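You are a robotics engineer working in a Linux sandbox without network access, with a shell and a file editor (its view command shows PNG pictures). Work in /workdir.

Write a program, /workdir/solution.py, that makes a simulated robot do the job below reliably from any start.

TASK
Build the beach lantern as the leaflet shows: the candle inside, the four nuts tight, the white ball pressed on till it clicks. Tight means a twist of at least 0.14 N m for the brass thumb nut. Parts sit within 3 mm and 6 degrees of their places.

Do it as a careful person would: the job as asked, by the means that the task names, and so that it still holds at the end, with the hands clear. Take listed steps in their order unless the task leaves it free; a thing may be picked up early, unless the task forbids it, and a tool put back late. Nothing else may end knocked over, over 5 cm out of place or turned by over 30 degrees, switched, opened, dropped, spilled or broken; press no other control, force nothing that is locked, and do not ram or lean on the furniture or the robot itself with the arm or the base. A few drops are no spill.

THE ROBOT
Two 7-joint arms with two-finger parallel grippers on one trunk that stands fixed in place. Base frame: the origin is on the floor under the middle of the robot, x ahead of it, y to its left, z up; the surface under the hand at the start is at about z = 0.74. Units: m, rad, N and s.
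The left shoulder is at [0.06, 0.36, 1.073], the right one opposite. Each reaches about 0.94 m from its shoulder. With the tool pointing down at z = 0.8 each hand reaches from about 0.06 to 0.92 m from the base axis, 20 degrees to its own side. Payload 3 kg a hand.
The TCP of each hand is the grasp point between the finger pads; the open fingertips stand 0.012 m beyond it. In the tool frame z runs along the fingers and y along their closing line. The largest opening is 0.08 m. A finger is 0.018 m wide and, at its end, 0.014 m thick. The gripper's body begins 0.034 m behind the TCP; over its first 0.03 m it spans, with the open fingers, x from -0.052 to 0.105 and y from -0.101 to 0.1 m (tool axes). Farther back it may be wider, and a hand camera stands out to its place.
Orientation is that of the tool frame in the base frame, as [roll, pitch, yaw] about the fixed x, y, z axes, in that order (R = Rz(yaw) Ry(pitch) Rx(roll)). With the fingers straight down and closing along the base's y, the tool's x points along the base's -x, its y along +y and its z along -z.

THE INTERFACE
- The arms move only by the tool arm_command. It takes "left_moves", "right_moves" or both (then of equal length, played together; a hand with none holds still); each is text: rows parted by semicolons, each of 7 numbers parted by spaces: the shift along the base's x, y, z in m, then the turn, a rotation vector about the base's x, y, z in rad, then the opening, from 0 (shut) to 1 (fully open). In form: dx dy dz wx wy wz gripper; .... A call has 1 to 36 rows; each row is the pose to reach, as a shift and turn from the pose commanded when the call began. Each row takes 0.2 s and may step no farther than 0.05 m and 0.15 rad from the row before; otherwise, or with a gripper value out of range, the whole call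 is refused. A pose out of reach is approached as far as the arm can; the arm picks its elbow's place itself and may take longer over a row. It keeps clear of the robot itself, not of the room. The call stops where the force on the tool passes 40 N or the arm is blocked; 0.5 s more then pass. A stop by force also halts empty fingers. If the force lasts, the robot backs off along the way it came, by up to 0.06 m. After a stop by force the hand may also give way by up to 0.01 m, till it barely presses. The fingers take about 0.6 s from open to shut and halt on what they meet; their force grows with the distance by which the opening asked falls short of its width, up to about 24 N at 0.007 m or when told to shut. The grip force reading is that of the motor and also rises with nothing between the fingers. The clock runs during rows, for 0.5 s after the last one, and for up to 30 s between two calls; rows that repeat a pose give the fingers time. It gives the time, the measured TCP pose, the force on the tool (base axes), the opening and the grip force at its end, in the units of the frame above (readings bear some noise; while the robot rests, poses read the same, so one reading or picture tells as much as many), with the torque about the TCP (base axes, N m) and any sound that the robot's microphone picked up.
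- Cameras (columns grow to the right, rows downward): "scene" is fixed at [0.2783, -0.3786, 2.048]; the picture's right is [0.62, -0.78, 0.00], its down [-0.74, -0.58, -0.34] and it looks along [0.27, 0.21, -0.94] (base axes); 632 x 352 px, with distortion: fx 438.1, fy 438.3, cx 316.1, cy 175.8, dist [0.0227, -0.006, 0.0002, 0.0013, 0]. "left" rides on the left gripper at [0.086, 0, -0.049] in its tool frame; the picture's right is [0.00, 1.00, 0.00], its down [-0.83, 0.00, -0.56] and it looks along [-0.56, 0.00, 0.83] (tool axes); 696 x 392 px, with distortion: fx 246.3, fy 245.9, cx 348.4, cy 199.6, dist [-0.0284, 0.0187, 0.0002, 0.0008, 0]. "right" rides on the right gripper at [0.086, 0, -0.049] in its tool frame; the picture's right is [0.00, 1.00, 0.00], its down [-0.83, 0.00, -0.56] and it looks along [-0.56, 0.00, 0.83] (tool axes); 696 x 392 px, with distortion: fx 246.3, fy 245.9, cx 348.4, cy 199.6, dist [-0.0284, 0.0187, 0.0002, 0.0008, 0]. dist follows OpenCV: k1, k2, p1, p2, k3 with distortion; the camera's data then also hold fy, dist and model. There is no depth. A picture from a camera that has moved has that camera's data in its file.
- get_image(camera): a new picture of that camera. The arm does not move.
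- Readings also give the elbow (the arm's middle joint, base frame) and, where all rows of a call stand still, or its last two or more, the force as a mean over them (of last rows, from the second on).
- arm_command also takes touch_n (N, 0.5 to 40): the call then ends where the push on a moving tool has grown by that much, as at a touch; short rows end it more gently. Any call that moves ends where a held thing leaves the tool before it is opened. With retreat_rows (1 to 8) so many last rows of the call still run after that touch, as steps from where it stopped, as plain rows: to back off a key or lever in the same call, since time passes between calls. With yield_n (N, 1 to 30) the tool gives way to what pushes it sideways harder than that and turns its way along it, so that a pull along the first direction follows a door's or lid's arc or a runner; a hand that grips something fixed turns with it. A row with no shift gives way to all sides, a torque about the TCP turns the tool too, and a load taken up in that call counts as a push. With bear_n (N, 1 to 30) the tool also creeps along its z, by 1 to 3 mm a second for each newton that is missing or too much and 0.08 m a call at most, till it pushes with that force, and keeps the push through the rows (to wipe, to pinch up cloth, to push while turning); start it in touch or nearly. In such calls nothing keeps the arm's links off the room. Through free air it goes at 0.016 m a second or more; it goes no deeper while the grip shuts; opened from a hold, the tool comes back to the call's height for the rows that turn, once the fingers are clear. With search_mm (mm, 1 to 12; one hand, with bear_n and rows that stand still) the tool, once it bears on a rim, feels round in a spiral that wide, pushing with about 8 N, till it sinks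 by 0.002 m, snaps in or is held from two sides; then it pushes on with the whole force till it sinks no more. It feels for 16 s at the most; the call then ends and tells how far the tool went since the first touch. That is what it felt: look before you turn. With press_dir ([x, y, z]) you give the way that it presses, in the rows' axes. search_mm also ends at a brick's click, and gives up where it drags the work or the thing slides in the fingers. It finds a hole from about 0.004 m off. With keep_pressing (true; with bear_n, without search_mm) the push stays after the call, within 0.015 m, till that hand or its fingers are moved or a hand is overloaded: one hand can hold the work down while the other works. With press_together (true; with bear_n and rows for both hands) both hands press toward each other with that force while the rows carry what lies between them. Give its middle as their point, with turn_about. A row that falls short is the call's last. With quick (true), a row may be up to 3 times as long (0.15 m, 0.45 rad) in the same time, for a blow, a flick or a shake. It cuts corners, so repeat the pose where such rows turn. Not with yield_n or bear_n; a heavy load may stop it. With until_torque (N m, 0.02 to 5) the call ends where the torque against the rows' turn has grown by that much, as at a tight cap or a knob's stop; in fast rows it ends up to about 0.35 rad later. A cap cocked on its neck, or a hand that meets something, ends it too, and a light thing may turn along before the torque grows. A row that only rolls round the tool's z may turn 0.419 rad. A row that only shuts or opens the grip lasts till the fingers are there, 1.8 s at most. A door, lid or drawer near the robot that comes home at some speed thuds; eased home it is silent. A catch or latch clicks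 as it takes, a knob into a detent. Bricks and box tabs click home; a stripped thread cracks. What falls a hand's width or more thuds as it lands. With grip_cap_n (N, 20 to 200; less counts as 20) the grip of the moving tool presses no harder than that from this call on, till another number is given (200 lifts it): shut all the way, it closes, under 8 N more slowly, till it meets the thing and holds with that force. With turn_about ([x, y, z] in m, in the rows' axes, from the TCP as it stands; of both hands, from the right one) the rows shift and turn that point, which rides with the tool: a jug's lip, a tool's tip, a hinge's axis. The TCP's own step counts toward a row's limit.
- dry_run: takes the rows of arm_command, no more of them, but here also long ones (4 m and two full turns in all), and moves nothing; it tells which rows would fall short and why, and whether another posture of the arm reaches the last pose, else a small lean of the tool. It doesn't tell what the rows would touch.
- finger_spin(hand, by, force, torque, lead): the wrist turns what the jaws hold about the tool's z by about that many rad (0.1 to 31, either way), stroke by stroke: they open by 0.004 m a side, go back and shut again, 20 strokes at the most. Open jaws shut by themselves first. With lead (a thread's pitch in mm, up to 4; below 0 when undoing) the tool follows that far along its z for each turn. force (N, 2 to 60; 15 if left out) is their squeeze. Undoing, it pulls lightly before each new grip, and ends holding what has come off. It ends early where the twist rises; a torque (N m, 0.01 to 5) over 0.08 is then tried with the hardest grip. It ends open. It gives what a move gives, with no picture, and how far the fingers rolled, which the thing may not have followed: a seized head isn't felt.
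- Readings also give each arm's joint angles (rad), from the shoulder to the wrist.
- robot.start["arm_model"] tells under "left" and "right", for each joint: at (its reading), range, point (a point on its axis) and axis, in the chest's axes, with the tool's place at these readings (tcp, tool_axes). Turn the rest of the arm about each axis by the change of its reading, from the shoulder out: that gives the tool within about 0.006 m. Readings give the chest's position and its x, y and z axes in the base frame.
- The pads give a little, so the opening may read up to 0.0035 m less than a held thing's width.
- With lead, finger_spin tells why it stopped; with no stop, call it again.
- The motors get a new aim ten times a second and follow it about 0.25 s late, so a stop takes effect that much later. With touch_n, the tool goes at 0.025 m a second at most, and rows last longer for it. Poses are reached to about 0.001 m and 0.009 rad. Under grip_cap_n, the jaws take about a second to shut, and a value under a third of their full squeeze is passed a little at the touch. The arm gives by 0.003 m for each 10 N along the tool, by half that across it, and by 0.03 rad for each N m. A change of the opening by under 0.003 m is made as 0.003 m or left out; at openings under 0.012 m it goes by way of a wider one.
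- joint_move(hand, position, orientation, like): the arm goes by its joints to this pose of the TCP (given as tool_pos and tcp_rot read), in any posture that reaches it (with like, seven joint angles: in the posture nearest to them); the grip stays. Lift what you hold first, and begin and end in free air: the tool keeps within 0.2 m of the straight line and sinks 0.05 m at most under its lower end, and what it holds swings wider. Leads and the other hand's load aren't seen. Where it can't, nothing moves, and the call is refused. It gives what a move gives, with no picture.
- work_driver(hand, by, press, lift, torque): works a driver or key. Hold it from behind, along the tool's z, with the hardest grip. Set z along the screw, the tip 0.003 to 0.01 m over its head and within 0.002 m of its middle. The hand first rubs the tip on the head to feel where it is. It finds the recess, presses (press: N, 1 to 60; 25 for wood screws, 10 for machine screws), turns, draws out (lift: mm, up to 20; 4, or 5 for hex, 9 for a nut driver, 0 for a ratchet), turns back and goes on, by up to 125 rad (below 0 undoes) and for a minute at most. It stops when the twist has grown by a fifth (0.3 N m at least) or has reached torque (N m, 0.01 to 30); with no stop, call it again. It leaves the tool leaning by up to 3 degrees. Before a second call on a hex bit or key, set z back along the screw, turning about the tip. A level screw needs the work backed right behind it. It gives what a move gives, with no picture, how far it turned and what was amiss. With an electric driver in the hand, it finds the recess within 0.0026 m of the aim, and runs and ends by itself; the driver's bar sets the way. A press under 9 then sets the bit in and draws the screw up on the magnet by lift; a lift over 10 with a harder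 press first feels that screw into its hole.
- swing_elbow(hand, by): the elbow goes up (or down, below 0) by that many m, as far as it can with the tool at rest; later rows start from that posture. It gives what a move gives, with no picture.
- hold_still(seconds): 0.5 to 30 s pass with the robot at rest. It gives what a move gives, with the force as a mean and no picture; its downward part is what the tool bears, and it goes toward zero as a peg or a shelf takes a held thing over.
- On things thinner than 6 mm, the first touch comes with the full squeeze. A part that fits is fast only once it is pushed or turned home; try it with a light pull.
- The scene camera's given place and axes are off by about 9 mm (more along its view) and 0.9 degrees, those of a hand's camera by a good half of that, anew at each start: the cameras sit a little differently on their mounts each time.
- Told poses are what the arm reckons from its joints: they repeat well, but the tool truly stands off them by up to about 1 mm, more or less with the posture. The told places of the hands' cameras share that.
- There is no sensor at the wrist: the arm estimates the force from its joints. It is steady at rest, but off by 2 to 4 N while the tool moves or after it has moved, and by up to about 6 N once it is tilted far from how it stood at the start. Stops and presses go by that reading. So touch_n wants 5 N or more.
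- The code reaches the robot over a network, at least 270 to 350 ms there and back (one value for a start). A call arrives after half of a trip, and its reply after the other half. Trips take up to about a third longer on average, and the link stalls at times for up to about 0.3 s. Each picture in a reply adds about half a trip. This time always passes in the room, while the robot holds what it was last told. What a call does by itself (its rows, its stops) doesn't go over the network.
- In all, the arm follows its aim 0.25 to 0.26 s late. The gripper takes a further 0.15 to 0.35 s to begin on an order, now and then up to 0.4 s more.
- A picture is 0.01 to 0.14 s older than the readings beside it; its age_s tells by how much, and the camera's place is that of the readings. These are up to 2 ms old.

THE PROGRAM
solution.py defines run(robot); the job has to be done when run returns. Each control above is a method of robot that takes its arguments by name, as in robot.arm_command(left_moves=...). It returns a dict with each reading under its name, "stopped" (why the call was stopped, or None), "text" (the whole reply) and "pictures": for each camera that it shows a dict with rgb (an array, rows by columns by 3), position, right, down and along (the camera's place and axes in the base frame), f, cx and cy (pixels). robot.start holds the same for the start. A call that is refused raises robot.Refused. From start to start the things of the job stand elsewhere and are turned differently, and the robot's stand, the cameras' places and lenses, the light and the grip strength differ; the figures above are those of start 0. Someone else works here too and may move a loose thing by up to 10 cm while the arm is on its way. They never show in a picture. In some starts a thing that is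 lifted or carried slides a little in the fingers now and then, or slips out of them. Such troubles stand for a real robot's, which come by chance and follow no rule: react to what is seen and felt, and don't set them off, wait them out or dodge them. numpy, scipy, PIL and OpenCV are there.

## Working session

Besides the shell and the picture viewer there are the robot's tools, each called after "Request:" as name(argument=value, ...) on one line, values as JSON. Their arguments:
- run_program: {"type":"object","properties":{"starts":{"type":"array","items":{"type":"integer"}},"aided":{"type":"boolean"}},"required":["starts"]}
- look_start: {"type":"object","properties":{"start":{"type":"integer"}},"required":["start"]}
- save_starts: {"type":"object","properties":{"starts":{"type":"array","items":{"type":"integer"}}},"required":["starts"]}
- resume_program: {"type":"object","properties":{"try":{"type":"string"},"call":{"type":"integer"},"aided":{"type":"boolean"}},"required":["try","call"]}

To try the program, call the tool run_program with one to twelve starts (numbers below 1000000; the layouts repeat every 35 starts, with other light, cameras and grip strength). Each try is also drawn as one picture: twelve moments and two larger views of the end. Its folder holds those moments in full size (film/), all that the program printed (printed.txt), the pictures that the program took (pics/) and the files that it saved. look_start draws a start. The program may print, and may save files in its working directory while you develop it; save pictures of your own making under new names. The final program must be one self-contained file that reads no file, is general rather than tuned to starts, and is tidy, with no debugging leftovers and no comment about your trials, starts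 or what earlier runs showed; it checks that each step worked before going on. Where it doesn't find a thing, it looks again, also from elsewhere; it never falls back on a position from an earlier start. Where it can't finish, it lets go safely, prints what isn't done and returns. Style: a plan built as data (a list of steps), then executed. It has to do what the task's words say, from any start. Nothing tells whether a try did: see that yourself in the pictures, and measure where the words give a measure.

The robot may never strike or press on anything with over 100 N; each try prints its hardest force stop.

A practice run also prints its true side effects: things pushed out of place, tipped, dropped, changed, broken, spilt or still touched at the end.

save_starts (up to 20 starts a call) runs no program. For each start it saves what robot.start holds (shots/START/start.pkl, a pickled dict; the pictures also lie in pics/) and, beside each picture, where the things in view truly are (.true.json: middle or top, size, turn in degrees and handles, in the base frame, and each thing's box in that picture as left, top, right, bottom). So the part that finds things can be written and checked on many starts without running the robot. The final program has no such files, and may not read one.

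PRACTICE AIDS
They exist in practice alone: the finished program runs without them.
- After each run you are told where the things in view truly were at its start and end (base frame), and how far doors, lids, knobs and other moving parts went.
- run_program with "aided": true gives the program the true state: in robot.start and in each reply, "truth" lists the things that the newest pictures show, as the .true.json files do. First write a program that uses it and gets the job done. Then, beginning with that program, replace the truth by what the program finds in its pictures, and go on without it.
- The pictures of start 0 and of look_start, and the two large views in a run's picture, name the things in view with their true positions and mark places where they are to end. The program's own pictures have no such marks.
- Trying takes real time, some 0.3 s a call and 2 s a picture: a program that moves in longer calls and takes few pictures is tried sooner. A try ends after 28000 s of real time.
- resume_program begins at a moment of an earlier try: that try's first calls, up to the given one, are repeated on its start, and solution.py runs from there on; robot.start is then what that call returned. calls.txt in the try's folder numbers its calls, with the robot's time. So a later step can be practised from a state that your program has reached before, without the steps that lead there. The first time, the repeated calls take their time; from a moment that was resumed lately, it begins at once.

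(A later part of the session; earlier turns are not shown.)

View /workdir/view/a.png

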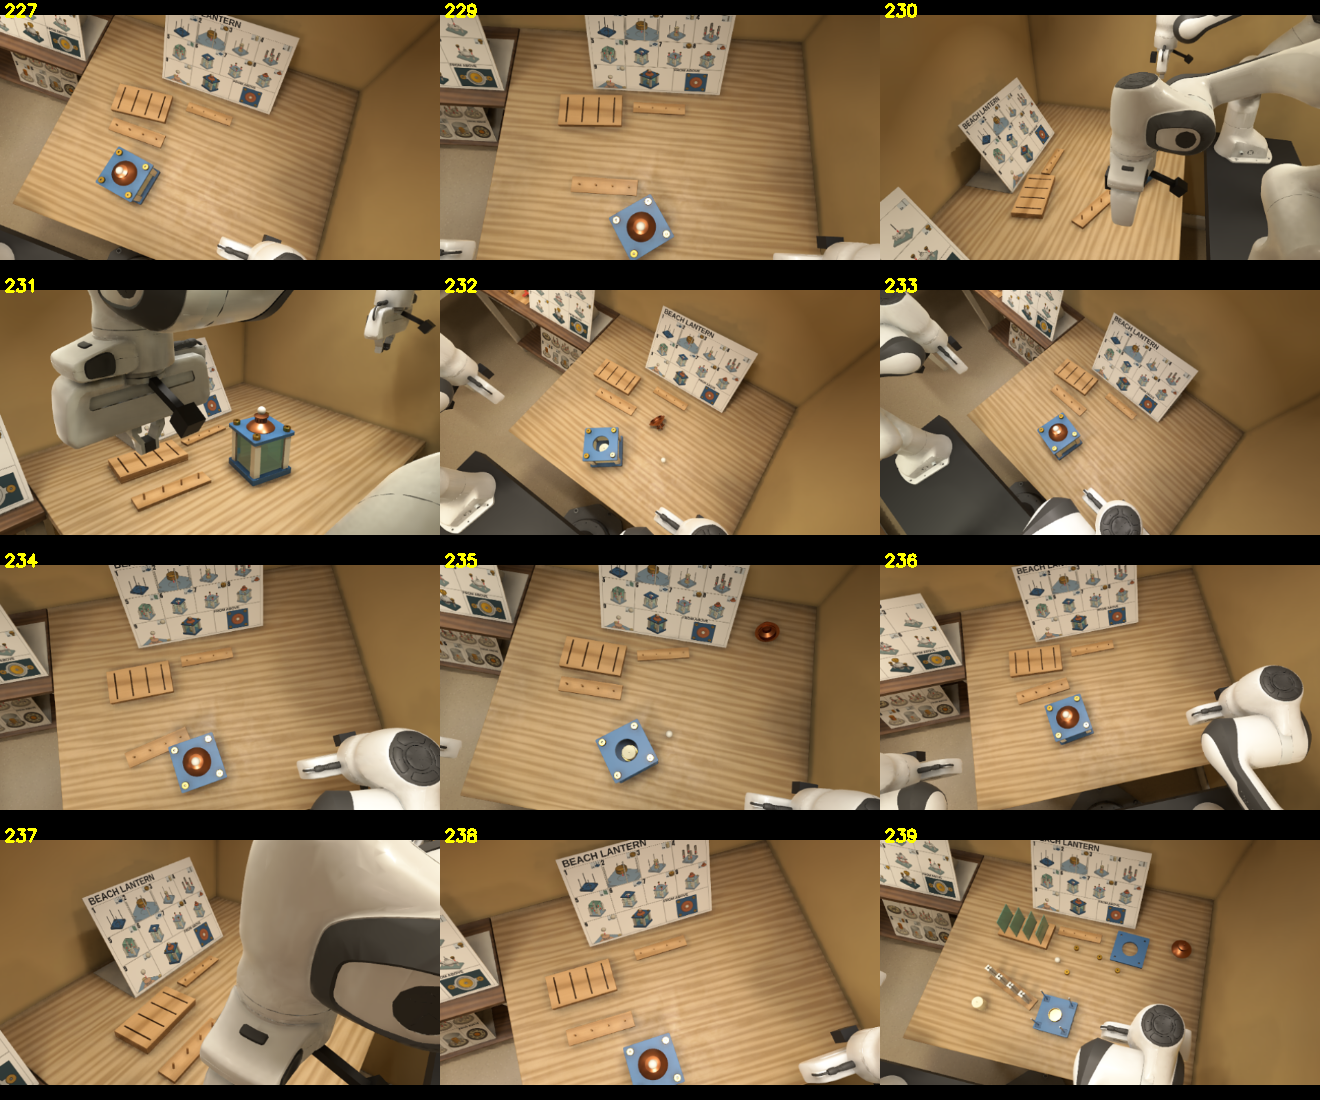

